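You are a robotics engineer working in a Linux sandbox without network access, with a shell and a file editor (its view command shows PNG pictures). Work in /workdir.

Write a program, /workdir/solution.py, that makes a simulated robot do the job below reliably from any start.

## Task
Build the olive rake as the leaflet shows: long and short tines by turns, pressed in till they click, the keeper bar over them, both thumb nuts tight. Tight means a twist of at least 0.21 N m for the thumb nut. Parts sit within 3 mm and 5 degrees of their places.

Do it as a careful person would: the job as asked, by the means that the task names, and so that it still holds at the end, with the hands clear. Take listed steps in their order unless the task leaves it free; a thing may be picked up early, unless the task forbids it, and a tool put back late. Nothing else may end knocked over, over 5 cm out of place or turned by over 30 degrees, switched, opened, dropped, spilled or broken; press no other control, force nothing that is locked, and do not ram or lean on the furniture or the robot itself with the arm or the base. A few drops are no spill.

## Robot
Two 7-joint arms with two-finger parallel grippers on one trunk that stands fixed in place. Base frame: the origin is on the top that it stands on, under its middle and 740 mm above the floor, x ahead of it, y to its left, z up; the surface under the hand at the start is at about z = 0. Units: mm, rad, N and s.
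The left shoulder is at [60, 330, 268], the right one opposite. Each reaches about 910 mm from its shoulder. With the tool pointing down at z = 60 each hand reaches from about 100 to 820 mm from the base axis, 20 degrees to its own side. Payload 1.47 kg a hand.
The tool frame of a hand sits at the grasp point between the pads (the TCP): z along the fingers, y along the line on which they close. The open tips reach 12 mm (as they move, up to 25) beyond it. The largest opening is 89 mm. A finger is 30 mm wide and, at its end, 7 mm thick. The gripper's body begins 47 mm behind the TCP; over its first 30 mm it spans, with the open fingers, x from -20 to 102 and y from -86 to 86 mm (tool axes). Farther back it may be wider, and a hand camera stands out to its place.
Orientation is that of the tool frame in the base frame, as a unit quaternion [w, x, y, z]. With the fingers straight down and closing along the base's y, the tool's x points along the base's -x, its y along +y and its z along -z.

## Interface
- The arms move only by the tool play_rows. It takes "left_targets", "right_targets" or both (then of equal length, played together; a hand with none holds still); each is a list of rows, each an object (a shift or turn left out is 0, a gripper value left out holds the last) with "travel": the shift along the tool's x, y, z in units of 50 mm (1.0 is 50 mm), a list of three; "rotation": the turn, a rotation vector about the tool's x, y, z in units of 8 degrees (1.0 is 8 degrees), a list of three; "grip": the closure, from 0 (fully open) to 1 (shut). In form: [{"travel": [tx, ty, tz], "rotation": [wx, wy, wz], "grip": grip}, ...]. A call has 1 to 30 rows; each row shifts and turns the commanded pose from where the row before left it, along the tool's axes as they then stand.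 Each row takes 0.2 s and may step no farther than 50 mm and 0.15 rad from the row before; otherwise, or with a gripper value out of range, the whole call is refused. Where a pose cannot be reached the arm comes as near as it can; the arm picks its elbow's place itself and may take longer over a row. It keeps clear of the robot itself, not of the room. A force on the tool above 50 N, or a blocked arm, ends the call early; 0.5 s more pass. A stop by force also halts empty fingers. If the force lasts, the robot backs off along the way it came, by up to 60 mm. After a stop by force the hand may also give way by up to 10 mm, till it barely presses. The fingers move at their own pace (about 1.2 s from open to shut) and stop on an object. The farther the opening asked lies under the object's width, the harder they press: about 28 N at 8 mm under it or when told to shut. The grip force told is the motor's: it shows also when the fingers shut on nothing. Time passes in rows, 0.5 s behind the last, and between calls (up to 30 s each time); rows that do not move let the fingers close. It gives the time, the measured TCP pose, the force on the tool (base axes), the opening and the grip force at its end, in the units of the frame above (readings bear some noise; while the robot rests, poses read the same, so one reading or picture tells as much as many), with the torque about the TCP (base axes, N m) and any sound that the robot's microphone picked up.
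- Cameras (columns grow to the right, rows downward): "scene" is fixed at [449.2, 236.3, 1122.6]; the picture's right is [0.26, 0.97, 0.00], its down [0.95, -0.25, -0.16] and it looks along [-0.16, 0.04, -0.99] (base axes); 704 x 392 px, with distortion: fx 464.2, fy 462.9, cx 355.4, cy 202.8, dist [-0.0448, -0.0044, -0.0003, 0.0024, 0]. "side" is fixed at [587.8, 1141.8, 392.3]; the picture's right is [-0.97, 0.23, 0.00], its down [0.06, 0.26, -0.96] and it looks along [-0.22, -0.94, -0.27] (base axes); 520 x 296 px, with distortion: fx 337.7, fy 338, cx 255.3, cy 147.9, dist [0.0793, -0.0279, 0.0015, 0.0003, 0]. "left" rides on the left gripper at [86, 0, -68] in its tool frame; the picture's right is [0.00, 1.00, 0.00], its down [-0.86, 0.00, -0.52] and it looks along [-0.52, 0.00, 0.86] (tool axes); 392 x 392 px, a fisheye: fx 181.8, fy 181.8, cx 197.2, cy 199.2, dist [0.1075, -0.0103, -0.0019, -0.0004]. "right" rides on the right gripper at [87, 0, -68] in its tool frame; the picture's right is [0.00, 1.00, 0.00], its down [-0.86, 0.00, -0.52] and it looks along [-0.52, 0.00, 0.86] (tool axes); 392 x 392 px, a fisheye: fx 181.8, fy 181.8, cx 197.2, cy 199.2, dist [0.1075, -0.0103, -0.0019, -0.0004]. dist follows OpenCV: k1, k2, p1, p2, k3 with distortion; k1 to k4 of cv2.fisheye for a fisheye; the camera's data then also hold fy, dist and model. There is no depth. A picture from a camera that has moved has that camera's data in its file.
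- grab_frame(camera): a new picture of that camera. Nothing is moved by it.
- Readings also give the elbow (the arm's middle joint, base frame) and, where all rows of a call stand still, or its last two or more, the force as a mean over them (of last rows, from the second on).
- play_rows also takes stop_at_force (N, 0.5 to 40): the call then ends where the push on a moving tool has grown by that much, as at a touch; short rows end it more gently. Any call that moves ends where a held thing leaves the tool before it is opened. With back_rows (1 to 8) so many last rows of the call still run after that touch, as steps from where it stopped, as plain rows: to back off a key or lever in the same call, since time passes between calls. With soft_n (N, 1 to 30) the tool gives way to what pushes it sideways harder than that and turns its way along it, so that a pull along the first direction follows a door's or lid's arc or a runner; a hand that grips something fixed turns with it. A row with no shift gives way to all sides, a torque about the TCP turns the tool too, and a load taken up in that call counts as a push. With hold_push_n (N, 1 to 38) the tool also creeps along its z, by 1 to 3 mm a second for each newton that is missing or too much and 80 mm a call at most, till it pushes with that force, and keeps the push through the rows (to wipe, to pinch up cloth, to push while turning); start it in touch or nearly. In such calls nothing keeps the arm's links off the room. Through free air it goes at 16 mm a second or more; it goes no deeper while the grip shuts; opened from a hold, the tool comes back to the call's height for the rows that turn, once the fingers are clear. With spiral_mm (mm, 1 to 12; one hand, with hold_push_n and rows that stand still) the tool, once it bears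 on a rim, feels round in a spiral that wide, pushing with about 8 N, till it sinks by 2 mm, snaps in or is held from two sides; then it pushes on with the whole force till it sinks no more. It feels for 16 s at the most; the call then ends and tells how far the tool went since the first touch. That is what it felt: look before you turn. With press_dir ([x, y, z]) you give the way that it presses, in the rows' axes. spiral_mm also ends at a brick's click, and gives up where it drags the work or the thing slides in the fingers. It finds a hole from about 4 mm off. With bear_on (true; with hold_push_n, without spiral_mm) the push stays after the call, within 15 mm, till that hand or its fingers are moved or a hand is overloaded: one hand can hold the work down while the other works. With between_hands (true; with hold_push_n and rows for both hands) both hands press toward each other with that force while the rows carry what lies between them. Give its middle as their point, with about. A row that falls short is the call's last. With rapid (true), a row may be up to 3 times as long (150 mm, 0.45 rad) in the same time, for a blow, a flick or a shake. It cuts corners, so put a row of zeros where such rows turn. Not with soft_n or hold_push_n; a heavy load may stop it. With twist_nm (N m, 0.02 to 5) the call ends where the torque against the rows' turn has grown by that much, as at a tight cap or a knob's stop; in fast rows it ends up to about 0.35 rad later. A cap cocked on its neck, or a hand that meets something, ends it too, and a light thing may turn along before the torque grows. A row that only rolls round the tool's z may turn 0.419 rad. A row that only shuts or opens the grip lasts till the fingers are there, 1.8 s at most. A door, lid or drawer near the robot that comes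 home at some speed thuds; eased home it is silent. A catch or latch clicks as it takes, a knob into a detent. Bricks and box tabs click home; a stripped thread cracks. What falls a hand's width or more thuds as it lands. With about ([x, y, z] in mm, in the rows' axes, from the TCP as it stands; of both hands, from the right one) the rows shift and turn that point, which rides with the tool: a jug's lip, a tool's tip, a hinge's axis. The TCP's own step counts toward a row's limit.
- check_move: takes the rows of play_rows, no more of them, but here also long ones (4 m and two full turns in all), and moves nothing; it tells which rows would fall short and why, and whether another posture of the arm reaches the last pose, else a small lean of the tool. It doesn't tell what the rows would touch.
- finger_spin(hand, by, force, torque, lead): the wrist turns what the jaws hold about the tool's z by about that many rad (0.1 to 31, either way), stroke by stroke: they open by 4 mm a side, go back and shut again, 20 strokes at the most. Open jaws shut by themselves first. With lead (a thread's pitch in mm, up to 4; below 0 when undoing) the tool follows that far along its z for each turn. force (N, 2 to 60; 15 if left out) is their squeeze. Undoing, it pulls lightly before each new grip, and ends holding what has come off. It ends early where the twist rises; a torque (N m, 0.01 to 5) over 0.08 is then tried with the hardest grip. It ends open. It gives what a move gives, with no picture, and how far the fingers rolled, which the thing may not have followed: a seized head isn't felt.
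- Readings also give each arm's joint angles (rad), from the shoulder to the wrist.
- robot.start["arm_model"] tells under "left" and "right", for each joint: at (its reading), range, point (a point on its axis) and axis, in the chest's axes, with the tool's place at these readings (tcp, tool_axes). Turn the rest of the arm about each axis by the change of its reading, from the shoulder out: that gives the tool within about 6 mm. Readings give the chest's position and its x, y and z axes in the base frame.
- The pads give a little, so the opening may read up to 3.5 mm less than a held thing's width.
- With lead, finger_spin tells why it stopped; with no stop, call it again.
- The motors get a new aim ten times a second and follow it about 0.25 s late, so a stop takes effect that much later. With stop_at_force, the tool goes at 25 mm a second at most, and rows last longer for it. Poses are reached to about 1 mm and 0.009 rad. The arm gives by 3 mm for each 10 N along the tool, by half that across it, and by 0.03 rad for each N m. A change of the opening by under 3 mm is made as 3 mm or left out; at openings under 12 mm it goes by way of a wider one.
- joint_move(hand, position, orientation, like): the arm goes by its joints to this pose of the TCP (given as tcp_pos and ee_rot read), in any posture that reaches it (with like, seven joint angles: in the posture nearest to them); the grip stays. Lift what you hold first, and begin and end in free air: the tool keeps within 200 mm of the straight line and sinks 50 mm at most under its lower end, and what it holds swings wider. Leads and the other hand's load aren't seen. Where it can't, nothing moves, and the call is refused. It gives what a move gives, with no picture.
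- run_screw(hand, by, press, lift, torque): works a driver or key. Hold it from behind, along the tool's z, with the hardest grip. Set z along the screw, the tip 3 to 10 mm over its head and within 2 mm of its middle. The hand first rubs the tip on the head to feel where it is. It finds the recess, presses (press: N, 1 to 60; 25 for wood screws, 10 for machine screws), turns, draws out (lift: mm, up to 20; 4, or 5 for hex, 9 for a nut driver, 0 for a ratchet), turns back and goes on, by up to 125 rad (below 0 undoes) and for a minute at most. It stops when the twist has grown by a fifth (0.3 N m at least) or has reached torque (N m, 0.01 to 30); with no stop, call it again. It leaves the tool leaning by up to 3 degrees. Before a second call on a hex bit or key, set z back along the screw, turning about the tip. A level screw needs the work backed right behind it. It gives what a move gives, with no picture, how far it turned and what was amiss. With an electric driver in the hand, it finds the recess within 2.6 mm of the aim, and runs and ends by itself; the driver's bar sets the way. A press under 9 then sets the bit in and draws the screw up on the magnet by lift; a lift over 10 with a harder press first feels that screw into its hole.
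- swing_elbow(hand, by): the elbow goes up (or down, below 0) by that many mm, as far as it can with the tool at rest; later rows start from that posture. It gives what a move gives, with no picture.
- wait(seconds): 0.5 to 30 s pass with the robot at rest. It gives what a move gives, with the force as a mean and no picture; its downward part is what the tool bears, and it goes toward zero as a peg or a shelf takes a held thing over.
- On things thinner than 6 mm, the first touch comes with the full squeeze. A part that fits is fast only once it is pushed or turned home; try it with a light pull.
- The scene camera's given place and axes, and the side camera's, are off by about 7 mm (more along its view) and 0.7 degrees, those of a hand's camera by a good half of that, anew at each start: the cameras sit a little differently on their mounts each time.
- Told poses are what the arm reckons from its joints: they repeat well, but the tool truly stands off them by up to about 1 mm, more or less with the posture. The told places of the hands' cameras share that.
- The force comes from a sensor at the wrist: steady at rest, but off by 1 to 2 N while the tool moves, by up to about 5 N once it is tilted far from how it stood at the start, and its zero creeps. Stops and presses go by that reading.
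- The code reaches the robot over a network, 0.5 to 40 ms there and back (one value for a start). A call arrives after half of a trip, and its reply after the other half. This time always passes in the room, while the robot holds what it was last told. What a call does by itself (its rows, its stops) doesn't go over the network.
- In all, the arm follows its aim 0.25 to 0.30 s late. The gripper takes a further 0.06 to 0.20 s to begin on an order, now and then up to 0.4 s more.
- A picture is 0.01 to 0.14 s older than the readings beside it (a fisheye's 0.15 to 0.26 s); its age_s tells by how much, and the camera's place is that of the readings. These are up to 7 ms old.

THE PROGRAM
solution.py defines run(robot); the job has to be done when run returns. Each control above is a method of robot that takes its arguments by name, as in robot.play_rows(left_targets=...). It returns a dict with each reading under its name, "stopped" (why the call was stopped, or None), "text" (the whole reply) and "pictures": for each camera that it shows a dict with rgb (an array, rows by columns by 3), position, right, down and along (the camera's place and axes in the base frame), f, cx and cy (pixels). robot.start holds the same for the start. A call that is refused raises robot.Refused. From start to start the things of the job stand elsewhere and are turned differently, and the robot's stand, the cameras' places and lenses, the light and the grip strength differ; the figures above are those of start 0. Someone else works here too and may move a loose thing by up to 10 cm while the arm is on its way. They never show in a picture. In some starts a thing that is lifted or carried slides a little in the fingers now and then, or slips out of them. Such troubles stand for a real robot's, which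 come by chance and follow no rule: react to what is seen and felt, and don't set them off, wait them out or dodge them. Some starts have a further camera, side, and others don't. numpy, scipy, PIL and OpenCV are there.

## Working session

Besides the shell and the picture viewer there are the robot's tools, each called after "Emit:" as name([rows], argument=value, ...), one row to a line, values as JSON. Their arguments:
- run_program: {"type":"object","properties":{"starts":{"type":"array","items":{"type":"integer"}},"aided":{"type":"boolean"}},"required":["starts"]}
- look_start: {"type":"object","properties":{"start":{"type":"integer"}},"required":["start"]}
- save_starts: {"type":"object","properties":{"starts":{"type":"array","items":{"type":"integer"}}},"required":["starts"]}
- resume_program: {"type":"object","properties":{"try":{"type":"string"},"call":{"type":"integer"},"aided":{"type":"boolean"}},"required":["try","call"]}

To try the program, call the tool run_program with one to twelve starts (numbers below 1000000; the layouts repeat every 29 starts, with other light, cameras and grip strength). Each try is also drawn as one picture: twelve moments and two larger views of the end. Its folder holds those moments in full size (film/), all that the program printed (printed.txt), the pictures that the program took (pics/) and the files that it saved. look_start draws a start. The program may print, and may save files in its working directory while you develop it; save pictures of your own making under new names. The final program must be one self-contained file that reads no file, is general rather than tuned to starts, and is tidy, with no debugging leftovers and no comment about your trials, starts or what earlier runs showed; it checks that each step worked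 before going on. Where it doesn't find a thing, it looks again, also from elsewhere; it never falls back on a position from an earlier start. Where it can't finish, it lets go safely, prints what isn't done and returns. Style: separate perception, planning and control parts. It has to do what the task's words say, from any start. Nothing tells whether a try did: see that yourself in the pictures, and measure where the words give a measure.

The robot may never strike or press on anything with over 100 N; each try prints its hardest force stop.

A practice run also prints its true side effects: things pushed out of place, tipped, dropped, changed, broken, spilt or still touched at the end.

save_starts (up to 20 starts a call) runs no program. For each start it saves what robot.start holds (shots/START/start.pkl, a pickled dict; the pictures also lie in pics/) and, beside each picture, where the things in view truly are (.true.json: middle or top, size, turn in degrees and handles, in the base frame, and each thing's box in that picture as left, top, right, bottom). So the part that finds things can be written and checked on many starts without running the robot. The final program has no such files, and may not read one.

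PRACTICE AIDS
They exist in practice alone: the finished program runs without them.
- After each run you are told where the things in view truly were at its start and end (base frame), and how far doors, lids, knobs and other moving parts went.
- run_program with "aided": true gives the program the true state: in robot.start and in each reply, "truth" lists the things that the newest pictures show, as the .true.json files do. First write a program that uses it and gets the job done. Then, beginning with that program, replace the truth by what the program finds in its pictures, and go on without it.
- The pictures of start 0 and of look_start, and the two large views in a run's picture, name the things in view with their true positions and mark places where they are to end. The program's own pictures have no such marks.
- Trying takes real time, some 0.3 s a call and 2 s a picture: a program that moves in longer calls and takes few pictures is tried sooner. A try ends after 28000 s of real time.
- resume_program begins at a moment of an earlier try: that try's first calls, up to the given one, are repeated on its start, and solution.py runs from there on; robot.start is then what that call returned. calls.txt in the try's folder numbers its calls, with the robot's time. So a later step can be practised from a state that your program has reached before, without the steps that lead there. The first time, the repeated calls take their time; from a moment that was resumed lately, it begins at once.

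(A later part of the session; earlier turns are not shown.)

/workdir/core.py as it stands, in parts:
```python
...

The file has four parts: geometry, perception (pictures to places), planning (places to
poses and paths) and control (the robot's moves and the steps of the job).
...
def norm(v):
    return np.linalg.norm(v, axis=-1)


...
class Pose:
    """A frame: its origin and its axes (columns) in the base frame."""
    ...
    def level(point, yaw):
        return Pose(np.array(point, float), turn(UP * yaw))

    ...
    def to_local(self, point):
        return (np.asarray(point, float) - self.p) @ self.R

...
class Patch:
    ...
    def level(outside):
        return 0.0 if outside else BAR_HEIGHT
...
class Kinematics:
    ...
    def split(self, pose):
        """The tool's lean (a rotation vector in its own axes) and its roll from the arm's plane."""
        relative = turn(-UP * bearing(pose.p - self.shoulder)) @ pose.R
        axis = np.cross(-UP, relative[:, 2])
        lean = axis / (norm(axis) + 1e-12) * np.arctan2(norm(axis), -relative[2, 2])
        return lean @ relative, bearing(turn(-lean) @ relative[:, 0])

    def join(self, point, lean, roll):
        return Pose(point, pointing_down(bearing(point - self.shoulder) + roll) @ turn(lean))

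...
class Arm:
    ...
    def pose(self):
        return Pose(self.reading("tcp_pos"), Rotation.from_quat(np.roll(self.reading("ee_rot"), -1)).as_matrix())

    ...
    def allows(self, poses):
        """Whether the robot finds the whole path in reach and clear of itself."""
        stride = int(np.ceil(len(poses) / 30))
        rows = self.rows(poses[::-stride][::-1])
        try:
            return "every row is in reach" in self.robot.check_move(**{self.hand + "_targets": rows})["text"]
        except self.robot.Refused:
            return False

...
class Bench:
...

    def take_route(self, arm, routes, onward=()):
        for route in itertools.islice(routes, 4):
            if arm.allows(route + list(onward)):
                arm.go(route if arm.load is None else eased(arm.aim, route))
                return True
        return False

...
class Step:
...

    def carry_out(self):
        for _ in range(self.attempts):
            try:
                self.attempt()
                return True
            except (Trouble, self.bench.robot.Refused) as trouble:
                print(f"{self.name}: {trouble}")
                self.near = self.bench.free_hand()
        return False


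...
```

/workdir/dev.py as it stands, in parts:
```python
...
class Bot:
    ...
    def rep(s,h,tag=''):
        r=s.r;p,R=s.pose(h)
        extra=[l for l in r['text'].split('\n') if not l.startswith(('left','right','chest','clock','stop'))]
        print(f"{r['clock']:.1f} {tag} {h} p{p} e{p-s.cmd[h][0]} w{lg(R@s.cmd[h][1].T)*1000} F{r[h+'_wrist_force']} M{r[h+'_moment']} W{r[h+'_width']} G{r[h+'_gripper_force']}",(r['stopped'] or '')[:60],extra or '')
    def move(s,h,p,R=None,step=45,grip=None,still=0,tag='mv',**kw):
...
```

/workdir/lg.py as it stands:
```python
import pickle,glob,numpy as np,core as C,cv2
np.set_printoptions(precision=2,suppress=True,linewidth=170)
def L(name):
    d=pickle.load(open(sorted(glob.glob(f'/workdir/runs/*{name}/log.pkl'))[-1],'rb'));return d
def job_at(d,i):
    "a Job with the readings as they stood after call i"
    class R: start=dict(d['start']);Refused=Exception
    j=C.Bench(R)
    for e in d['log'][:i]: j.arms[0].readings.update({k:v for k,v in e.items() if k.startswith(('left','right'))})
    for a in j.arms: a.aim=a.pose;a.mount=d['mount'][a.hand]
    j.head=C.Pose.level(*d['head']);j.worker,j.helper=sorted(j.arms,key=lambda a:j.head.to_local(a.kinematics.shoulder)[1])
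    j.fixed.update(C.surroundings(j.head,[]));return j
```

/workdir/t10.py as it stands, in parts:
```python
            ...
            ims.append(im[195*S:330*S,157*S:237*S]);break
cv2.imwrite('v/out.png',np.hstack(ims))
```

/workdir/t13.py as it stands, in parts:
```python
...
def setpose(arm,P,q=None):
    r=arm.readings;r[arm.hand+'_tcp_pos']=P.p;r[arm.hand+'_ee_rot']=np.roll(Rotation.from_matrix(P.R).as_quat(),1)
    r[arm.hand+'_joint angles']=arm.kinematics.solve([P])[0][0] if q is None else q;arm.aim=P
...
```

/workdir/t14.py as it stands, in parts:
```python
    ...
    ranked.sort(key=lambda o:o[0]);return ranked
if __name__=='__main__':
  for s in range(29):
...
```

```bash
cd /workdir && head -8 runs/022_start88/printed.txt; cat > lv.py <<'E'
from lg import *
import sys
# lv.py run from to : list calls
def show(d,a,b,skip=('check_move',)):
    H=C.Pose.level(*d['head']);h=job_at(d,1).worker.hand
    for i in range(a,min(b,len(d['log']))):
        e=d['log'][i]
        for n in d.get('notes',[]):
            if n[0]==i: print('      note',n[1],' '.join(n[2].replace('array','').replace('np.float64','').split())[:60],'...',n[2][-24:].replace('\n',''))
        if e['call'] in skip: continue
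        hh=h if any(k.startswith(h) for k in e['kw']) or not any(k.endswith('targets') for k in e['kw']) else [x for x in('left','right') if x!=h][0]
        st=[s for s in e['stack'] if s not in('play','follow','shift','go','carry_out','run','attempt','<genexpr>','take_route','travel','reach')][:3]
        print(i+1,e.get('clock'),e['call'][:4],'/'.join(st),list(e['kw'].values()),'' if hh==h else 'HELPER',H.to_local(e[hh+'_tcp_pos']).round(1) if hh+'_tcp_pos' in e else '',e.get(hh+'_width'),e.get(hh+'_wrist_force'),(e.get('stopped') or '')[:17],'' if 'heard' not in e.get('text','') else 'HEARD')
if __name__=='__main__': show(L(sys.argv[1]),int(sys.argv[2]),int(sys.argv[3]),() if len(sys.argv)>4 else ('check_move',))
E
python lv.py 022_start88 66 100
```

```text
  STOP 86 stopped in row 21 (left hand): the held thing left the tool; the commanded pose is now the measured one
long tine 3: it slipped out of the fingers
long tine 3: no hand can get at it
long tine 3: it did not come between the fingers
long tine 3: it is not to be seen
long tine 3: there is no way to it
long tine 3: there is no way to it
long tine 4: there is no way to it
67 86.6 play look/carry/<module> [1]  [ 65.1 -44.9 290.2] 6.3 [-0.2, 0.2, -0.1]  
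68 None grab look/carry/<module> ['left']   None None  
      note fit_held_tine (Pose(p=([ -1.87554258, 0. , 147.98395365]), R=([[ 9.9987663 ... t64(0.9240989817072696))
69 87.8 play move/carry/<module> [3]  [ 64.8   0.6 290. ] 6.3 [-0.1, 0.2, 0.1]  
70 88.6 play carry/<module>/_run_code [1]  [ 64.9   0.2 290.1] 6.3 [-0.3, 0.0, -0.1]  
71 89.3 play centre/feel_in/insert [1]  [ 65.5   0.7 276.1] 6.3 [0.1, -0.1, -0.1]  
72 90.1 play centre/feel_in/insert [1]  [ 65.5   0.6 276.1] 6.3 [0.0, -0.2, -0.1]  
73 92.5 play feel_down/feel_in/insert [9, 4.0]  [ 65.3   0.9 249.2] 6.3 [0.0, -0.4, 0.5] stopped in row 9  
74 93.4 play push_till_click/insert/<module> [2]  [ 64.9   1.6 249.2] 6.3 [-0.3, 0.5, 9.0]  
75 94.2 play push_till_click/insert/<module> [1]  [ 65.2   2.3 248.8] 6.3 [-0.6, 0.7, 11.9]  
76 94.9 play push_till_click/insert/<module> [1]  [ 65.2   2.1 248.1] 6.3 [-2.4, 1.2, 14.5]  HEARD
77 95.9 play push_till_click/insert/<module> [2]  [ 64.7   1.2 248.2] 6.3 [-1.4, -1.2, 0.4]  
78 97.0 play open/insert/<module> [1]  [ 64.8   1.1 248.1] 22.1 [0.0, -0.1, 0.1]  
79 98.0 play move/insert/<module> [2]  [ 65.2  -1.1 295. ] 22.1 [-0.2, 0.0, 0.1]  
81 101.2 play take/<module>/_run_code [9]  [-302.3  -10.1  203.5] 22.1 [-0.1, 0.1, -0.2]  
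82 104.3 play feel_down/take/<module> [9, 6.0]  [-301.8  -10.2  160.5] 22.1 [-0.1, -0.1, 0.2]  
83 105.7 play shut/take/<module> [1]  [-303.   -10.4  160.7] 6.3 [-0.1, -0.1, 0.0]  
84 107.3 play take/<module>/_run_code [5]  [-302.5  -10.3  193.5] 6.3 [-0.1, -0.1, -0.4]  
86 111.8 play carry/carry/<module> [24]  [ 20.2 -76.4 266.4] 0.0 [-0.3, 0.0, -0.2] stopped in row 21 
88 113.9 play look_at/table_views/find_fallen [2]  [ 31.9 -78.5 320.3] 0.0 [-0.2, -0.1, 0.0]  
89 114.7 play look/look_at/table_views [1]  [ 31.8 -78.5 319.9] 0.0 [-0.1, -0.1, 0.0]  
90 None grab look/look_at/table_views ['left']   None None  
      note find_bar (Pose(p=([253.02731516, 375.02313257, 0. ]), R=([[ 0.7556534 ... , np.float32(0.7504733))
      note find_fallen_tine (Pose(p=([210.89386091, 125.4150998 , 8. ]), R=([[ 1.7276209 ...  np.float32(0.41497076))
92 116.3 play look_at/look_closely/find_fallen [3]  [-32.7 -71.6 211.3] 0.0 [-0.2, -0.2, 0.4]  
93 117.1 play look/look_at/look_closely [1]  [-32.7 -71.6 211.2] 0.0 [-0.2, -0.1, 0.3]  
94 None grab look/look_at/look_closely ['left']   None None  
      note find_fallen_tine (Pose(p=([297.41489835, 222.27869163, 8. ]), R=([[-1.3998552 ...  np.float32(0.34179926))
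      note find_bar (Pose(p=([256.56793626, 378.55357195, 0. ]), R=([[ 0.7323349 ... , np.float32(0.8079858))
96 118.9 play look_at/find_fallen/take_fallen [4]  [ -70.  -165.4  156.4] 0.0 [-0.1, -0.3, 0.1]  
97 119.6 play look/look_at/find_fallen [1]  [ -70.1 -165.   156.8] 0.0 [-0.1, -0.2, 0.2]  
98 None grab look/look_at/find_fallen ['left']   None None  
100 123.7 play look_at/find_fallen/take_fallen [17]  [   9.  -103.6  181.9] 0.0 [-0.3, -0.1, 0.0]  
```

```bash
cd /workdir && python lv.py 022_start88 100 175 | cut -c1-170 | grep -v "note find_bar\|None grab\|play look/"; cat > pv.py <<'E'
from lg import *
import sys
# pv.py run scale cols calls... : pictures of those calls
d=L(sys.argv[1]);sc=float(sys.argv[2]);cols=int(sys.argv[3]);ims=[]
for c in sys.argv[4:]:
    crop=None
    if ':' in c: c,q=c.split(':');crop=list(map(int,q.split(',')))
    im=list(d['log'][int(c)-1]['pictures'].values())[0]['rgb'][:,:,::-1]
    if crop: im=im[crop[1]:crop[3],crop[0]:crop[2]]
    im=cv2.resize(np.ascontiguousarray(im),None,fx=sc,fy=sc,interpolation=cv2.INTER_CUBIC);cv2.putText(im,c,(3,14),0,.5,(0,255,255),1);ims.append(im)
H=max(i.shape[0] for i in ims);W=max(i.shape[1] for i in ims);o=np.zeros((H*((len(ims)+cols-1)//cols),W*cols,3),np.uint8)
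for k,i in enumerate(ims): o[k//cols*H:k//cols*H+i.shape[0],k%cols*W:k%cols*W+i.shape[1]]=i
cv2.imwrite('v/out.png',o)
E
python pv.py 022_start88 1.3 2 90 94 98 102
```

```text
      note fit_fallen_tine (Pose(p=([232.58400666, 141.12542014, 120.03039957]), R=([[- ... )), 0.40228249106586844)
104 129.3 play park/table_views/find_fallen [12]  [-296.5 -332.7  400. ] 0.0 [-0.1, -0.1, -0.1]  
      note find_fallen_tine (Pose(p=([632.58696438, 488.81495716, 8. ]), R=([[-1.4881428 ... , np.float32(0.6826996))
107 132.7 play look_at/look_closely/find_fallen [9]  [-399.9  -32.3  210.4] 0.0 [-0.3, 0.0, 0.2]  
      note find_fallen_tine (Pose(p=([603.59712477, 436.60226083, 8. ]), R=([[-1.5723516 ...  np.float32(0.20012201))
111 137.0 play look_at/table_views/find_fallen [10]  [-12.6 -99.  318.9] 0.0 [-0.1, -0.3, 0.1]  
      note find_fallen_tine (Pose(p=([259.62668892, 175.52246535, 8. ]), R=([[-1.3998552 ... ), np.float32(0.550971))
115 140.4 play look_at/look_closely/find_fallen [4]  [ 85.  -72.4 210.1] 0.0 [-0.1, -0.2, 0.2]  
      note find_fallen_tine (Pose(p=([173.74473787, 108.11707795, 8. ]), R=([[ 1.8639621 ...  np.float32(0.26565936))
119 144.4 play look_at/find_fallen/take_fallen [12]  [  24.6 -102.8  181. ] 0.0 [-0.4, -0.5, -0.1]  
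123 148.6 play look_at/find_fallen/take_fallen [14]  [  75.  -182.9  155.5] 0.0 [0.1, -0.2, 0.0]  
      note fit_fallen_tine (Pose(p=([250.40309037, 156.86368121, 136.72340658]), R=([[  ... ])), 0.4041263647546754)
127 152.8 play look_at/table_views/find_fallen [5]  [ 157.6 -172.6  319.1] 0.0 [-0.3, 0.2, -0.2]  
      note find_fallen_tine (Pose(p=([188.21456512, 168.09769022, 8. ]), R=([[ 2.1107794 ...  np.float32(0.35733727))
131 155.7 play look_at/look_closely/find_fallen [5]  [ 29.6 -54.3 210.3] 0.0 [-0.2, -0.1, 0.1]  
      note find_fallen_tine (Pose(p=([150.94854789, 72.10975567, 8. ]), R=([[ 1.65225066 ...  np.float32(0.68934083))
135 159.3 play look_at/find_fallen/take_fallen [10]  [  77.1 -101.8  181.3] 0.0 [0.1, 0.0, 0.1]  
139 163.0 play look_at/find_fallen/take_fallen [11]  [ 132.9 -173.6  156. ] 0.0 [0.0, 0.0, 0.3]  
      note fit_fallen_tine (Pose(p=([256.71678723, 165.70796158, 72.7919979 ]), R=([[ 0 ... )), 0.39618586919132276)
143 168.6 play look_at/table_views/find_fallen [12]  [-12.   97.1 319. ] 0.0 [-0.3, 0.0, 0.1]  
      note find_fallen_tine (Pose(p=([105.34042043, 168.48355219, 8. ]), R=([[ 2.2079457 ...  np.float32(0.83634454))
147 171.7 play look_at/look_closely/find_fallen [6]  [  74.  -118.9  210.2] 0.0 [-0.4, 0.1, -0.1]  
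      note find_fallen_tine (Pose(p=([226.77430629, 203.01609152, 8. ]), R=([[ 6.8311408 ...  np.float32(0.39335617))
151 179.4 play look_at/find_fallen/take_fallen [30]  [ 61.9 -79.7 319.8] 0.0 [-0.4, 0.3, 0.3]  
152 181.7 play look_at/find_fallen/take_fallen [8]  [ 60.5 -74.7 179.2] 0.0 [-0.2, 0.2, 0.3]  
156 188.0 play look_at/find_fallen/take_fallen [24]  [-83.4 -84.7 156.4] 0.0 [-0.3, 0.0, 0.1]  
      note fit_fallen_tine (Pose(p=([238.02531894, 162.53400408, 138.31270498]), R=([[- ... ])), 0.3332488915376713)
160 192.3 play look_at/table_views/find_fallen [5]  [-169.  -158.6  319.8] 0.0 [-0.2, 0.4, 0.0]  
      note find_fallen_tine (Pose(p=([145.63761624, 66.81409661, 8. ]), R=([[ 1.65225066 ...  np.float32(0.75032395))
164 196.1 play look_at/look_closely/find_fallen [10]  [ 58.6 -91.6 211. ] 0.0 [-0.2, 0.0, 0.3]  
      note find_fallen_tine (Pose(p=([292.22858796, 267.22745778, 8. ]), R=([[-9.0605667 ... , np.float32(0.6125156))
168 199.1 play look_at/find_fallen/take_fallen [7]  [ -53.3 -207.9  156.2] 0.0 [-0.3, 0.1, 0.0]  
172 203.9 play look_at/find_fallen/take_fallen [17]  [-44.5 -64.3 179.5] 0.0 [-0.2, -0.1, 0.3]  
      note fit_fallen_tine (Pose(p=([232.99456483, 132.70735477, 42.25792036]), R=([[-0 ... ])), 0.3545228516083134)
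```

View /workdir/v/out.png

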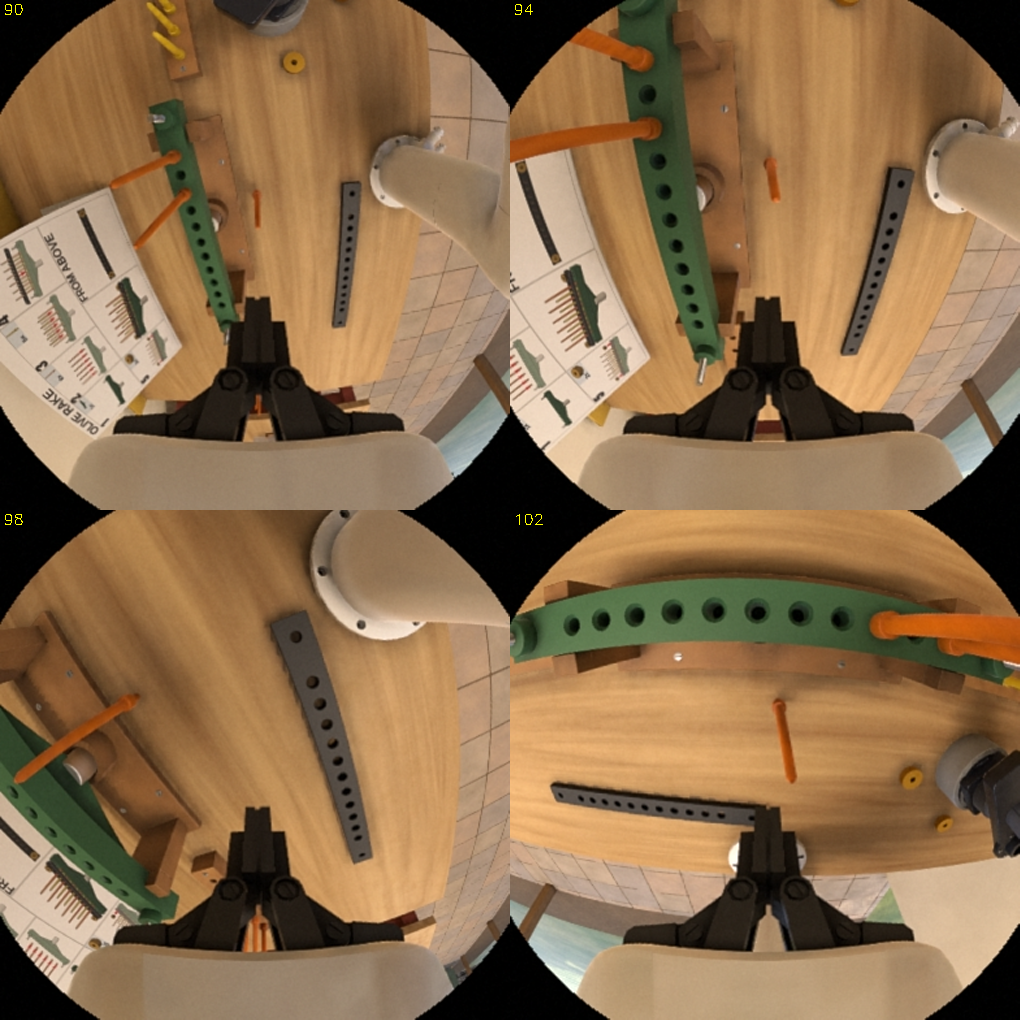

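```bash
cd /workdir && python lv.py 022_start5 283 375 | cut -c1-150 | grep -v "note find_bar\|None grab\|play look/"
```

```text
284 372.9 play look_at/look_closely/find [12]  [ -30.1 -129.7  250.3] 22.1 [0.1, 0.1, -0.1]  
      note fit_bar (Pose(p=([ 200.95036681, -184.41319366, 0. ]), R=([[-0.49993 ... ])), 0.5840882573808942)
287 375.6 play open/approach/take [1]  [ -29.5 -129.5  251. ] 49.9 [-0.2, 0.1, 0.5]  
289 377.4 play approach/take/<module> [6]  [ 134.5 -172.4   71.4] 49.9 [-0.1, -0.2, -0.1]  
      note fit_bar (Pose(p=([ 200.21240318, -185.09993973, 0. ]), R=([[-0.49804 ... ])), 0.6113724027361188)
292 379.2 play move/pick/take [2]  [ 128.1 -171.9   45.7] 49.9 [-0.1, 0.0, 0.3]  
293 379.9 play centre/pick/take [1]  [ 128.7 -171.2   46.5] 49.9 [-0.3, 0.1, 0.1]  
294 380.7 play centre/pick/take [1]  [ 128.6 -171.2   46.5] 49.9 [0.0, -0.1, -0.2]  
295 382.4 play pick/take/<module> [6, 5.0]  [ 123.6 -170.5   29.5] 49.9 [-0.2, -0.1, -0.2]  
296 383.8 play shut/pick/take [1]  [ 123.6 -170.6   29.4] 32.0 [0.0, -0.7, 1.1]  
297 384.8 play pick/take/<module> [2]  [ 124.2 -170.8   37.2] 32.0 [-0.1, -0.1, -1.6]  
298 386.0 play pick/take/<module> [4]  [ 135.7 -174.1   80.7] 0.0 [-0.5, -0.1, -0.5] stopped in row 4  
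300 387.9 play look_at/table_views/find [6]  [ 147.1 -177.7  319.7] 0.0 [-0.3, -0.1, 0.0]  
304 390.0 play look_at/look_closely/find [2]  [ 115.  -163.2  250.6] 0.0 [-0.5, -0.1, 0.1]  
      note fit_bar (Pose(p=([ 204.03249041, -188.65011679, 0. ]), R=([[ 0.49922 ... ])), 0.6159601564760562)
307 392.9 play open/approach/take [1]  [ 115.5 -163.2  251.3] 49.6 [-0.2, 0.2, -0.1]  
309 394.5 play approach/take/<module> [5]  [ 140.8 -172.9   72.4] 49.6 [-0.3, -0.1, 0.1]  
      note fit_bar (Pose(p=([ 203.15663779, -188.77508149, 0. ]), R=([[ 0.49789 ... ])), 0.6010265350341797)
312 396.2 play move/pick/take [2]  [ 133.  -172.1   46.6] 49.6 [0.0, 0.1, 0.3]  
313 398.0 play pick/take/<module> [6, 5.0]  [ 128.7 -171.2   28.7] 49.6 [-0.1, -0.1, 0.1]  
314 399.8 play shut/pick/take [1]  [ 128.7 -171.2   28.7] 32.0 [-0.1, 0.0, 0.2]  
315 400.9 play pick/take/<module> [3]  [ 129.2 -170.8   37.1] 32.0 [-0.2, -0.1, -1.2]  
316 402.3 play pick/take/<module> [4]  [ 139.9 -174.5   80.9] 32.0 [-0.3, 0.1, -1.4]  
318 407.8 play carry/lower/<module> [24]  [156.1   1.7 317. ] 32.0 [-0.4, -0.3, -1.4]  
319 409.3 play feel_down/lower/<module> [5, 4.0]  [156.4   0.7 292.2] 32.0 [-0.1, -0.1, -1.0]  
320 410.1 play centre/feel_in/lower [1]  [156.6   0.9 291.2] 32.0 [0.0, -0.2, -1.4]  
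321 416.3 play feel_down/feel_in/lower [28, 4.0]  [156.   -0.6 159. ] 32.0 [-0.7, 0.0, 0.6] stopped in row 28 
322 417.5 play open/lower/<module> [1]  [156.8   0.5 158.9] 45.6 [-0.1, 0.1, 0.0]  
323 418.6 play lower/<module>/_run_code [3]  [166.5  -0.1 189.2] 45.6 [-0.4, 0.2, 0.3]  
324 419.8 play move/lower/<module> [3]  [166.2   0.4 319.8] 45.6 [-0.1, 0.0, -0.2]  
326 422.2 play park/table_views/find [9]  [ 296.6 -331.2  400.4] 45.6 [-0.4, -0.5, 0.1]  
329 425.0 play look_at/look_closely/find [9]  [ 164.9 -130.   145.1] 45.6 [-0.3, -0.1, 0.1]  
      note fit_nut ([ 356.82665063, -341.85003707, 16. ]) ... 5003707,   16.        ])
333 428.1 play approach/take/<module> [6]  [ 195.7 -128.3   75.5] 45.6 [-0.1, 0.2, -0.2]  
      note fit_nut ([ 356.78372904, -342.20717425, 16. ]) ... 0717425,   16.        ])
336 429.9 play move/pick/take [2]  [ 195.3 -128.3   49. ] 45.6 [0.1, 0.0, 0.2]  
337 430.6 play centre/pick/take [1]  [ 194.4 -130.    48.4] 45.6 [-0.2, 0.4, -0.1]  
338 432.4 play pick/take/<module> [6, 5.0]  [ 195.1 -130.2   29.7] 45.6 [0.0, 0.2, -0.1]  
339 433.7 play shut/pick/take [1]  [ 194.8 -130.    30. ] 29.1 [-0.2, 0.4, 0.2]  
340 434.7 play pick/take/<module> [2]  [ 194.8 -130.1   38.2] 29.1 [0.0, 0.1, -0.7]  
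341 436.1 play pick/take/<module> [4]  [ 194.8 -130.    82.6] 29.1 [-0.2, 0.0, -1.0]  
343 443.4 play carry/start/<module> [30]  [ 49.7 -13.2 334.5] 29.1 [0.0, -0.3, -0.9]  
344 448.8 play carry/start/<module> [24]  [-151.3    1.3  213.2] 29.1 [-0.2, 0.0, -0.8]  
345 449.5 play carry/start/<module> [1]  [-152.4   -0.   215.4] 29.1 [-0.2, -0.1, -0.5]  
      note fit_nut ([206.41552036, -3.88738465, 201.49482391]) ... 88738465, 201.49482391])
348 451.1 play centre/feel_in/start [1]  [-152.5   -1.8  200.3] 29.1 [-0.4, -0.1, -0.6]  
349 451.8 play centre/feel_in/start [1]  [-152.8   -0.2  199.5] 29.1 [-0.2, -0.4, -0.7]  
350 453.6 play feel_down/feel_in/start [10, 4.0]  [-152.5   -0.6  189.1] 29.1 [0.1, -0.3, -0.7] stopped in row 6  
351 454.5 play feel_in/start/<module> [2]  [-152.4   -0.6  200.8] 29.1 [0.3, -0.2, -0.9]  
352 455.3 play centre/feel_in/start [1]  [-155.6   -0.9  200.2] 29.1 [-0.2, 0.1, -0.8]  
353 456.1 play centre/feel_in/start [1]  [-155.    -1.9  199.9] 29.1 [-0.2, -0.2, -0.8]  
354 457.9 play feel_down/feel_in/start [10, 4.0]  [-155.3   -1.2  190.1] 29.1 [-0.4, -0.4, 0.6] stopped in row 7  
355 458.9 play feel_in/start/<module> [2]  [-155.    -1.6  200.5] 29.1 [-0.2, 0.0, -0.7]  
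356 459.6 play centre/feel_in/start [1]  [-150.8   -1.5  199.8] 29.1 [-0.2, -0.1, -0.7]  
357 460.4 play centre/feel_in/start [1]  [-150.7   -1.4  199.7] 29.1 [-0.2, 0.0, -1.0]  
358 462.1 play feel_down/feel_in/start [10, 4.0]  [-149.8   -0.8  190.3] 29.1 [-0.1, 0.4, 0.2] stopped in row 6  
359 463.0 play feel_in/start/<module> [2]  [-149.9   -1.1  199.9] 29.1 [-0.2, -0.1, -1.2]  
360 463.8 play centre/feel_in/start [1]  [-154.2   -3.1  200.5] 29.1 [0.1, -0.1, -1.0]  
361 464.5 play centre/feel_in/start [1]  [-154.1   -3.   200.1] 29.1 [0.1, 0.0, -1.0]  
362 466.2 play feel_down/feel_in/start [10, 4.0]  [-154.    -3.4  190.1] 29.1 [0.1, 0.0, 0.6] stopped in row 6  
363 467.2 play feel_in/start/<module> [2]  [-153.7   -3.7  200.1] 29.1 [-0.2, 0.1, -0.9]  
364 467.9 play centre/feel_in/start [1]  [-154.3    0.9  199.7] 29.1 [-0.5, -0.3, -0.8]  
365 469.8 play feel_down/feel_in/start [10, 4.0]  [-154.6    1.3  189.9] 28.8 [0.1, -0.1, -0.1] stopped in row 7  
366 470.7 play feel_in/start/<module> [2]  [-154.3    1.   200.7] 28.8 [0.1, -0.3, -0.9]  
367 471.5 play centre/feel_in/start [1]  [-152.1   -3.3  199.6] 28.8 [0.1, -0.2, -0.7]  
368 472.2 play centre/feel_in/start [1]  [-151.5   -3.6  199.6] 28.8 [0.1, -0.2, -0.8]  
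369 474.0 play feel_down/feel_in/start [10, 4.0]  [-151.1   -3.6  190.1] 28.8 [0.0, 0.1, 0.5] stopped in row 6  
370 474.9 play feel_in/start/<module> [2]  [-151.1   -3.8  200.1] 28.8 [0.1, -0.2, -1.0]  
371 475.7 play centre/feel_in/start [1]  [-151.5    1.1  199.9] 28.8 [-0.3, 0.2, -0.6]  
372 477.4 play feel_down/feel_in/start [10, 4.0]  [-151.5    1.8  190. ] 28.8 [-0.5, -0.4, 0.4] stopped in row 6  
373 478.4 play feel_in/start/<module> [2]  [-151.3    1.3  199.9] 28.8 [-0.1, -0.2, -1.1]  
374 479.2 play centre/feel_in/start [1]  [-156.5   -3.3  199.8] 28.8 [0.0, -0.3, -0.9]  
375 481.0 play feel_down/feel_in/start [10, 4.0]  [-156.7   -3.1  189.9] 28.8 [-0.4, -0.1, 0.1] stopped in row 6  
```

```bash
cd /workdir && python - <<'E'
from lg import *
d=L('022_start5');H=C.Pose.level(*d['head'])
for i,e in enumerate(d['log']):
    if e['call']=='grab_frame' and i>325:
        st=e['stack'];j=job_at(d,i)
        T=[t for t in e.get('truth',[]) if 'nut' in t['name']]
        if 'start' in st or 'take' in st[:3]:
            print(i+1,st[1:3],[(j.worker.pose.to_local(t['centre']).round(1).tolist(),t['tilt']) for t in T if C.norm(j.worker.pose.to_local(t['centre']))<150])
        elif i<900: print('   ',i+1,st[1:4],[(H.to_local(t['centre']).round().tolist(),t['tilt']) for t in T])
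E
python lv.py 022_start5 425 830 | cut -c1-150 | grep -v "note\|None grab\|play look/\|feel_in\|regrip\|tighten\|centre/" | head -90
```

```text
    327 ['table_views', 'find', 'take'] [([195.0, -131.0, 8.0], 0), ([240.0, -240.0, 8.0], 0)]
    331 ['look_at', '<genexpr>', 'look_closely'] [([195.0, -131.0, 8.0], 0), ([240.0, -240.0, 8.0], 0)]
335 ['take', 'attempt'] [([-1.9, 1.3, 67.6], 0), ([-42.8, 112.3, 67.9], 0)]
347 ['start', 'attempt'] [([-0.6, -0.6, 21.5], 0)]
    429 ['look_at', 'table_views', 'find'] [([179.0, -115.0, 8.0], 0), ([240.0, -240.0, 8.0], 0)]
    433 ['look_at', '<genexpr>', 'look_closely'] [([179.0, -115.0, 8.0], 0), ([240.0, -240.0, 8.0], 0)]
438 ['take', 'attempt'] [([-1.1, 1.0, 66.9], 0)]
    451 ['look_at', 'table_views', 'find'] [([178.0, -115.0, 8.0], 0), ([240.0, -240.0, 8.0], 0)]
    455 ['look_at', '<genexpr>', 'look_closely'] [([178.0, -115.0, 8.0], 0), ([240.0, -240.0, 8.0], 0)]
460 ['take', 'attempt'] [([-0.6, 0.6, 67.0], 0)]
470 ['start', 'attempt'] [([-0.2, -0.2, 22.1], 1)]
    553 ['look_at', 'table_views', 'find'] [([178.0, -115.0, 8.0], 0), ([258.0, -115.0, 8.0], 0)]
    557 ['look_at', '<genexpr>', 'look_closely'] [([178.0, -115.0, 8.0], 0), ([258.0, -115.0, 8.0], 0)]
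562 ['take', 'attempt'] [([-64.2, -48.7, 67.3], 0), ([-1.2, 0.4, 67.0], 0)]
574 ['start', 'attempt'] [([-0.4, -0.4, 22.2], 0)]
    658 ['table_views', 'find', 'take'] [([178.0, -115.0, 8.0], 0), ([-152.0, -1.0, 150.0], 0)]
    663 ['look_at', '<genexpr>', 'look_closely'] [([178.0, -115.0, 8.0], 0), ([-152.0, -1.0, 150.0], 0)]
668 ['take', 'attempt'] [([-2.8, 0.7, 68.5], 0)]
    681 ['look_at', 'table_views', 'find'] [([150.0, -56.0, 14.0], 147), ([-152.0, -1.0, 150.0], 0)]
    685 ['look_at', '<genexpr>', 'look_closely'] [([150.0, -56.0, 14.0], 147), ([-152.0, -1.0, 150.0], 0)]
690 ['take', 'attempt'] [([2.3, -2.9, 63.7], 147)]
    704 ['look_at', 'table_views', 'find'] [([180.0, -117.0, 8.0], 180), ([-152.0, -1.0, 150.0], 0)]
    708 ['look_at', '<genexpr>', 'look_closely'] [([180.0, -117.0, 8.0], 180), ([-152.0, -1.0, 150.0], 0)]
712 ['take', 'attempt'] [([-1.9, -0.2, 68.2], 180)]
    722 ['look_at', 'table_views', 'find'] [([188.0, -108.0, 289.0], 180), ([-152.0, -1.0, 150.0], 0)]
    726 ['look_at', '<genexpr>', 'look_closely'] [([70.0, -255.0, 120.0], 160), ([-152.0, -1.0, 150.0], 0)]
    730 ['look_at', '<genexpr>', 'look_closely'] [([34.0, -241.0, 119.0], 160), ([-152.0, -1.0, 150.0], 0)]
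    733 ['table_views', 'find', 'take'] [([296.0, -331.0, 370.0], 180), ([-152.0, -1.0, 150.0], 0)]
    737 ['look_at', 'table_views', 'find'] [([181.0, -170.0, 290.0], 180), ([-152.0, -1.0, 150.0], 0)]
    741 ['look_at', '<genexpr>', 'look_closely'] [([-29.0, -195.0, 115.0], 180), ([-152.0, -1.0, 150.0], 0)]
    745 ['look_at', '<genexpr>', 'look_closely'] [([-34.0, -150.0, 115.0], 180), ([-152.0, -1.0, 150.0], 0)]
    749 ['look_at', 'table_views', 'find'] [([11.0, -98.0, 290.0], 180), ([-152.0, -1.0, 150.0], 0)]
    753 ['look_at', '<genexpr>', 'look_closely'] [([-200.0, -140.0, 115.0], 180), ([-152.0, -1.0, 150.0], 0)]
    757 ['look_at', '<genexpr>', 'look_closely'] [([-215.0, -136.0, 115.0], 180), ([-152.0, -1.0, 150.0], 0)]
    761 ['look_at', 'table_views', 'find'] [([387.0, -123.0, 290.0], 180), ([-152.0, -1.0, 150.0], 0)]
    765 ['look_at', '<genexpr>', 'look_closely'] [([263.0, -288.0, 115.0], 180), ([-152.0, -1.0, 150.0], 0)]
    769 ['look_at', '<genexpr>', 'look_closely'] [([253.0, -274.0, 115.0], 180), ([-152.0, -1.0, 150.0], 0)]
    773 ['look_at', 'table_views', 'find'] [([253.0, 90.0, 290.0], 180), ([-152.0, -1.0, 150.0], 0)]
    777 ['look_at', '<genexpr>', 'look_closely'] [([223.0, -118.0, 116.0], 180), ([-152.0, -1.0, 150.0], 0)]
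    781 ['look_at', '<genexpr>', 'look_closely'] [([185.0, -110.0, 116.0], 180), ([-152.0, -1.0, 150.0], 0)]
    785 ['look_at', 'table_views', 'find'] [([330.0, -270.0, 290.0], 180), ([-152.0, -1.0, 150.0], 0)]
    789 ['look_at', 'table_views', 'find'] [([5.0, 111.0, 289.0], 180), ([-152.0, -1.0, 150.0], 0)]
    793 ['look_at', 'table_views', 'find'] [([-167.0, -159.0, 289.0], 180), ([-152.0, -1.0, 150.0], 0)]
    797 ['look_at', '<genexpr>', 'look_closely'] [([-228.0, -378.0, 115.0], 180), ([-152.0, -1.0, 150.0], 0)]
    801 ['look_at', '<genexpr>', 'look_closely'] [([-232.0, -354.0, 116.0], 180), ([-152.0, -1.0, 150.0], 0)]
    807 ['look_at', 'table_views', 'find'] [([526.0, 9.0, 289.0], 180), ([-152.0, -1.0, 150.0], 0)]
    811 ['look_at', '<genexpr>', 'look_closely'] [([349.0, -216.0, 116.0], 180), ([-152.0, -1.0, 150.0], 0)]
    815 ['look_at', '<genexpr>', 'look_closely'] [([340.0, -250.0, 116.0], 180), ([-152.0, -1.0, 150.0], 0)]
    821 ['look_at', 'table_views', 'find'] [([465.0, -377.0, 14.0], 90), ([-152.0, -1.0, 150.0], 0)]
    825 ['look_at', '<genexpr>', 'look_closely'] [([465.0, -377.0, 14.0], 90), ([-152.0, -1.0, 150.0], 0)]
    828 ['table_views', 'find', 'take'] [([465.0, -377.0, 14.0], 90), ([-152.0, -1.0, 150.0], 0)]
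    832 ['look_at', 'table_views', 'find'] [([465.0, -377.0, 14.0], 90), ([-152.0, -1.0, 150.0], 0)]
    836 ['look_at', '<genexpr>', 'look_closely'] [([465.0, -377.0, 14.0], 90), ([-152.0, -1.0, 150.0], 0)]
841 ['take', 'attempt'] [([-18.7, 6.5, 61.6], 90)]
    852 ['look_at', 'table_views', 'find'] [([462.0, -371.0, 14.0], 90), ([-152.0, -1.0, 150.0], 0)]
    856 ['look_at', '<genexpr>', 'look_closely'] [([462.0, -371.0, 14.0], 90), ([-152.0, -1.0, 150.0], 0)]
860 ['take', 'attempt'] [([-12.2, 7.6, 61.7], 90)]
    871 ['look_at', 'table_views', 'find'] [([462.0, -371.0, 14.0], 90), ([-152.0, -1.0, 150.0], 0)]
    875 ['look_at', '<genexpr>', 'look_closely'] [([462.0, -371.0, 14.0], 90), ([-152.0, -1.0, 150.0], 0)]
    878 ['table_views', 'find', 'take'] [([462.0, -371.0, 14.0], 90), ([-152.0, -1.0, 150.0], 0)]
    882 ['look_at', 'table_views', 'find'] [([462.0, -371.0, 14.0], 90), ([-152.0, -1.0, 150.0], 0)]
    886 ['look_at', '<genexpr>', 'look_closely'] [([462.0, -371.0, 14.0], 90), ([-152.0, -1.0, 150.0], 0)]
    890 ['look_at', 'table_views', 'find'] [([462.0, -371.0, 14.0], 90), ([-152.0, -1.0, 150.0], 0)]
    895 ['look_at', '<genexpr>', 'look_closely'] [([462.0, -371.0, 14.0], 90), ([-152.0, -1.0, 150.0], 0)]
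    900 ['look_at', 'table_views', 'find'] [([462.0, -371.0, 14.0], 90), ([-152.0, -1.0, 150.0], 0)]
1157 ['take', 'attempt'] [([-10.6, 8.5, 60.8], 90)]
1204 ['take', 'attempt'] [([-10.8, 9.7, 61.8], 90)]
1241 ['take', 'attempt'] [([-4.9, 5.8, 61.4], 90)]
1265 ['take', 'attempt'] [([-12.5, 8.9, 61.0], 90)]
1304 ['take', 'attempt'] [([-10.3, 9.1, 61.3], 90)]
1316 ['take', 'attempt'] [([-10.6, 9.3, 61.3], 90)]
1328 ['take', 'attempt'] [([-10.7, 8.9, 61.1], 90)]
427 549.9 play look_at/table_views/find [6]  [ 191.6 -112.9  319.3] 41.3 [-0.2, -0.2, -0.3]  
431 552.5 play look_at/look_closely/find [5]  [ 145.  -117.1  144.6] 41.3 [-0.4, -0.1, -0.2]  
434 555.2 play open/approach/take [1]  [ 144.9 -117.   144.9] 44.0 [-0.2, -0.2, -0.1]  
436 557.0 play approach/take/<module> [6]  [ 179.3 -113.6   74.7] 44.0 [-0.2, 0.0, -0.1]  
439 558.7 play move/pick/take [2]  [ 179.1 -113.7   48.4] 44.0 [0.2, -0.1, 0.1]  
442 562.0 play pick/take/<module> [6, 5.0]  [ 179.6 -113.6   30.4] 44.0 [-0.3, -0.2, 0.1]  
443 563.4 play shut/pick/take [1]  [ 180.  -113.4   30.6] 27.5 [0.1, -0.1, -0.1]  
444 564.4 play pick/take/<module> [2]  [ 179.6 -113.6   37.7] 27.5 [-0.4, 0.1, -1.2]  
445 565.8 play pick/take/<module> [4]  [ 179.8 -113.3   83.9] 27.5 [-0.1, 0.0, -0.8]  
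447 568.0 play carry/start/<module> [30]  [ 179.3 -113.4  166.9] 0.0 [-0.4, -0.2, -0.2] stopped in row 5  HEARD
449 569.5 play look_at/table_views/find [4]  [ 187.1 -104.5  320.8] 0.0 [0.0, -0.2, -0.1]  
453 572.4 play look_at/look_closely/find [6]  [ 214.2 -260.2  145.2] 0.0 [-0.3, 0.3, -0.1]  
456 575.3 play open/approach/take [1]  [ 214.3 -260.1  145.1] 44.5 [0.0, 0.4, 0.0]  
458 576.5 play approach/take/<module> [3]  [ 240.6 -239.1   75. ] 44.5 [0.1, 0.0, -0.2]  
461 578.3 play move/pick/take [2]  [ 240.8 -239.8   48.2] 44.5 [-0.2, 0.1, -0.1]  
462 580.0 play pick/take/<module> [6, 5.0]  [ 241.1 -239.6   30.2] 44.5 [-0.2, -0.1, 0.1]  
463 581.4 play shut/pick/take [1]  [ 241.  -239.6   30.1] 27.5 [-0.4, -0.1, 0.4]  
464 582.3 play pick/take/<module> [2]  [ 240.8 -239.6   38.4] 27.5 [-0.1, -0.4, -1.0]  
465 583.7 play pick/take/<module> [4]  [ 240.9 -239.3   83.9] 27.5 [-0.1, 0.0, -0.9]  
467 591.4 play carry/start/<module> [30]  [139.5 -65.  335.1] 27.5 [-0.2, -0.1, -0.7]  
468 597.9 play carry/start/<module> [30]  [-151.8   -0.1  215.4] 27.5 [-0.1, -0.1, -0.5]  
542 681.8 play set_aside/free_hand/<module> [30]  [ 46.3 -54.1 319.5] 27.5 [-0.4, 0.0, -0.2]  
543 688.4 play set_aside/free_hand/<module> [30]  [ 259.1 -115.4  236.9] 27.5 [-0.6, -0.4, -0.9]  
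544 690.6 play set_aside/free_hand/<module> [8]  [ 258.8 -114.9   73.5] 27.5 [-0.4, -0.3, -0.8]  
545 691.3 play set_aside/free_hand/<module> [1]  [ 260.2 -114.8   74.5] 27.5 [-0.4, 0.0, -0.3]  
546 694.6 play feel_down/put_down/set_aside [13, 3.0]  [ 260.  -115.1   29.9] 27.5 [-0.7, 0.2, 0.9] stopped in row 13 
547 695.5 play open/put_down/set_aside [1]  [ 260.  -115.1   29.8] 41.3 [-0.9, -0.3, -0.1]  
548 696.5 play put_down/set_aside/free_hand [2]  [ 259.7 -115.3   75.6] 41.3 [-0.3, -0.4, 0.2]  
550 698.4 play look_at/table_views/find [6]  [ 269.7 -116.3  320. ] 41.3 [-0.3, -0.1, 0.0]  
551 699.2 play look_at/table_views/find [1]  [ 272.3 -115.   318.7] 41.3 [-0.4, -0.3, 0.1]  
555 701.8 play look_at/look_closely/find [5]  [ 225.4 -112.   144.5] 41.3 [0.0, -0.1, 0.4]  
558 704.5 play open/approach/take [1]  [ 225.3 -112.3  144.6] 44.0 [-0.3, 0.1, 0.2]  
560 706.3 play approach/take/<module> [6]  [ 259.5 -113.5   74.8] 44.0 [-0.4, -0.3, 0.2]  
563 708.1 play move/pick/take [2]  [ 258.3 -114.7   47.7] 44.0 [-0.9, 0.0, 0.1]  
566 711.4 play pick/take/<module> [6, 5.0]  [ 259.2 -114.6   29.9] 44.0 [-0.7, 0.0, 0.3]  
567 712.7 play shut/pick/take [1]  [ 258.8 -114.8   29.6] 28.8 [-0.6, 0.3, 0.3]  
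568 713.7 play pick/take/<module> [2]  [ 258.8 -114.7   38.1] 28.8 [-0.1, 0.0, -0.5]  
569 715.0 play pick/take/<module> [4]  [ 259.  -114.6   83.2] 28.8 [-0.7, -0.2, -0.8]  
571 722.6 play carry/start/<module> [30]  [ 75.1 -62.7 335.5] 28.8 [-0.3, -0.2, -0.7]  
572 728.7 play carry/start/<module> [28]  [-151.5   -0.6  214.8] 28.8 [-0.6, 0.0, -0.5]  
578 735.0 play start/<module>/_run_code [4]  [-151.4   -1.1  179.2] 28.5 [-0.8, 0.1, 0.0]  
653 875.5 play open/leave/<module> [1]  [-151.8   -1.1  174.2] 41.9 [-0.6, 0.2, 0.2]  
654 876.2 play move/leave/<module> [1]  [-151.8   -1.1  174.2] 41.9 [-0.3, -0.2, 0.2]  
655 877.6 play move/leave/<module> [4]  [-151.7   -1.2  319.7] 41.9 [-0.2, 0.0, 0.0]  
657 883.2 play park/table_views/find [24]  [ 297.6 -329.8  398.7] 41.9 [-0.7, 0.0, 0.2]  
660 886.3 play look_at/look_closely/find [9]  [ 148.9 -117.   143.3] 41.9 [-0.3, -0.1, -0.1]  
661 887.1 play look_at/look_closely/find [1]  [ 150.3 -118.   146.1] 41.9 [-0.2, 0.0, 0.1]  
664 889.9 play open/approach/take [1]  [ 150.2 -117.9  146.1] 45.1 [-0.4, 0.1, 0.2]  
666 891.7 play approach/take/<module> [6]  [ 180.3 -112.1   76.3] 45.1 [-0.8, 0.0, 0.3]  
669 893.5 play move/pick/take [2]  [ 180.1 -112.6   49.8] 45.1 [-0.4, 0.0, 0.3]  
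670 894.2 play move/pick/take [1]  [ 178.1 -113.2   48.3] 45.1 [-0.4, 0.0, 0.3]  
672 896.8 play pick/take/<module> [6, 5.0]  [ 179.1 -113.4   30.1] 45.1 [-0.4, -0.1, 0.2]  
673 898.1 play shut/pick/take [1]  [ 179.  -113.4   30. ] 27.5 [-0.2, -0.1, 0.4]  
674 899.1 play pick/take/<module> [2]  [ 178.9 -113.6   38.2] 27.5 [-0.5, 0.1, -0.7]  
675 900.5 play pick/take/<module> [4]  [ 178.8 -113.5   83.4] 27.5 [-0.9, -0.3, -0.5]  
677 904.8 play carry/start/<module> [28]  [151.3 -96.2 148.6] 0.0 [-0.5, 0.2, 0.0] stopped in row 19 
679 906.4 play look_at/table_views/find [4]  [162.9 -98.  319.9] 0.0 [-0.7, 0.3, 0.4]  
683 909.9 play look_at/look_closely/find [9]  [133.8 -78.2 144.7] 0.0 [-0.5, 0.1, 0.1]  
686 912.9 play open/approach/take [1]  [133.9 -78.2 145. ] 44.0 [-0.4, -0.2, 0.2]  
688 919.2 play approach/take/<module> [27]  [160.2 -81.4  71.7] 44.0 [-0.7, -0.2, -0.1]  
691 921.0 play move/pick/take [2]  [151.  -60.7  47.6] 44.0 [-0.8, -0.2, -0.2]  
692 922.8 play pick/take/<module> [6, 5.0]  [147.3 -53.3  31.8] 44.0 [-0.5, -0.1, 0.1]  
693 924.1 play shut/pick/take [1]  [147.4 -53.4  31.9] 31.7 [-0.4, 0.1, 0.7]  
694 925.1 play pick/take/<module> [2]  [147.2 -53.5  39.3] 31.7 [-0.7, -0.1, -1.0]  
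695 926.5 play pick/take/<module> [4]  [157.  -72.   79.5] 31.7 [-0.5, 0.3, -0.9]  
697 930.8 play set_aside/take/<module> [18]  [ 182.1 -115.7   76.5] 31.7 [-0.4, 0.3, -0.9]  
698 934.0 play feel_down/put_down/set_aside [13, 3.0]  [ 181.4 -115.5   31. ] 31.2 [-0.3, 0.1, -0.6] stopped in row 13 
699 935.1 play open/put_down/set_aside [1]  [ 181.6 -115.5   31.9] 45.1 [-0.4, 0.0, -0.1]  
700 936.1 play put_down/set_aside/take [2]  [ 203.  -115.4   71.4] 45.1 [-0.8, 0.1, -0.2]  
702 938.1 play look_at/table_views/find [6]  [ 193.1 -113.9  319.9] 45.1 [-0.4, 0.0, 0.0]  
706 940.6 play look_at/look_closely/find [4]  [ 150.7 -118.7  145.5] 45.1 [-0.6, -0.2, 0.0]  
710 944.0 play approach/take/<module> [6]  [ 182.5 -115.6   76. ] 45.1 [-0.7, 0.0, 0.0]  
713 945.7 play move/pick/take [2]  [ 182.1 -116.2   48.8] 45.1 [-0.7, 0.0, 0.2]  
715 948.2 play pick/take/<module> [6, 5.0]  [ 180.5 -115.1   30.5] 45.1 [-0.8, 0.1, 0.2]  
716 949.6 play shut/pick/take [1]  [ 180.6 -115.    30.5] 29.6 [-0.5, 0.4, 0.3]  
717 950.6 play pick/take/<module> [2]  [ 180.4 -115.1   38.3] 29.1 [-0.7, 0.2, -0.1]  
718 951.1 play pick/take/<module> [4]  [ 180.  -115.3   43.4] 17.6 [-0.8, 0.3, -0.8] stopped in row 1  
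720 953.4 play look_at/table_views/find [7]  [ 188.3 -106.7  319.8] 17.6 [-0.5, -0.2, -0.5]  
724 956.3 play look_at/look_closely/find [6]  [  78.5 -248.8  147.2] 17.6 [-0.4, -0.1, -0.4]  
728 958.1 play look_at/look_closely/find [1]  [  43.2 -233.5  147.2] 17.6 [-0.9, -0.1, -0.6]  
732 962.4 play park/table_views/find [14]  [ 297.6 -331.2  400.6] 17.6 [-0.6, 0.2, -0.5]  
735 964.8 play look_at/table_views/find [5]  [ 181.8 -169.4  319.4] 17.6 [-0.3, 0.0, -0.6]  
739 968.1 play look_at/look_closely/find [7]  [ -27.7 -195.3  145.3] 17.6 [-0.7, 0.2, -0.6]  
743 970.1 play look_at/look_closely/find [2]  [ -32.3 -149.1  145.5] 17.6 [-1.1, -0.1, -0.4]  
747 972.6 play look_at/table_views/find [5]  [ 12.8 -98.6 319.9] 17.6 [-0.9, 0.1, -0.6]  
751 975.8 play look_at/look_closely/find [7]  [-198.1 -139.4  144.6] 17.6 [-0.6, -0.3, -0.9]  
755 978.6 play look_at/look_closely/find [6]  [-213.9 -135.7  145.1] 17.6 [-0.7, -0.5, -0.3]  
759 985.5 play look_at/table_views/find [25]  [ 388.9 -122.4  320.2] 16.8 [-0.6, 0.2, -0.7]  
763 988.6 play look_at/look_closely/find [7]  [ 263.3 -288.5  145. ] 16.8 [-0.6, -0.1, -0.5]  
767 990.4 play look_at/look_closely/find [1]  [ 253.7 -273.3  145.9] 16.8 [-0.3, -0.3, -0.7]  
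```

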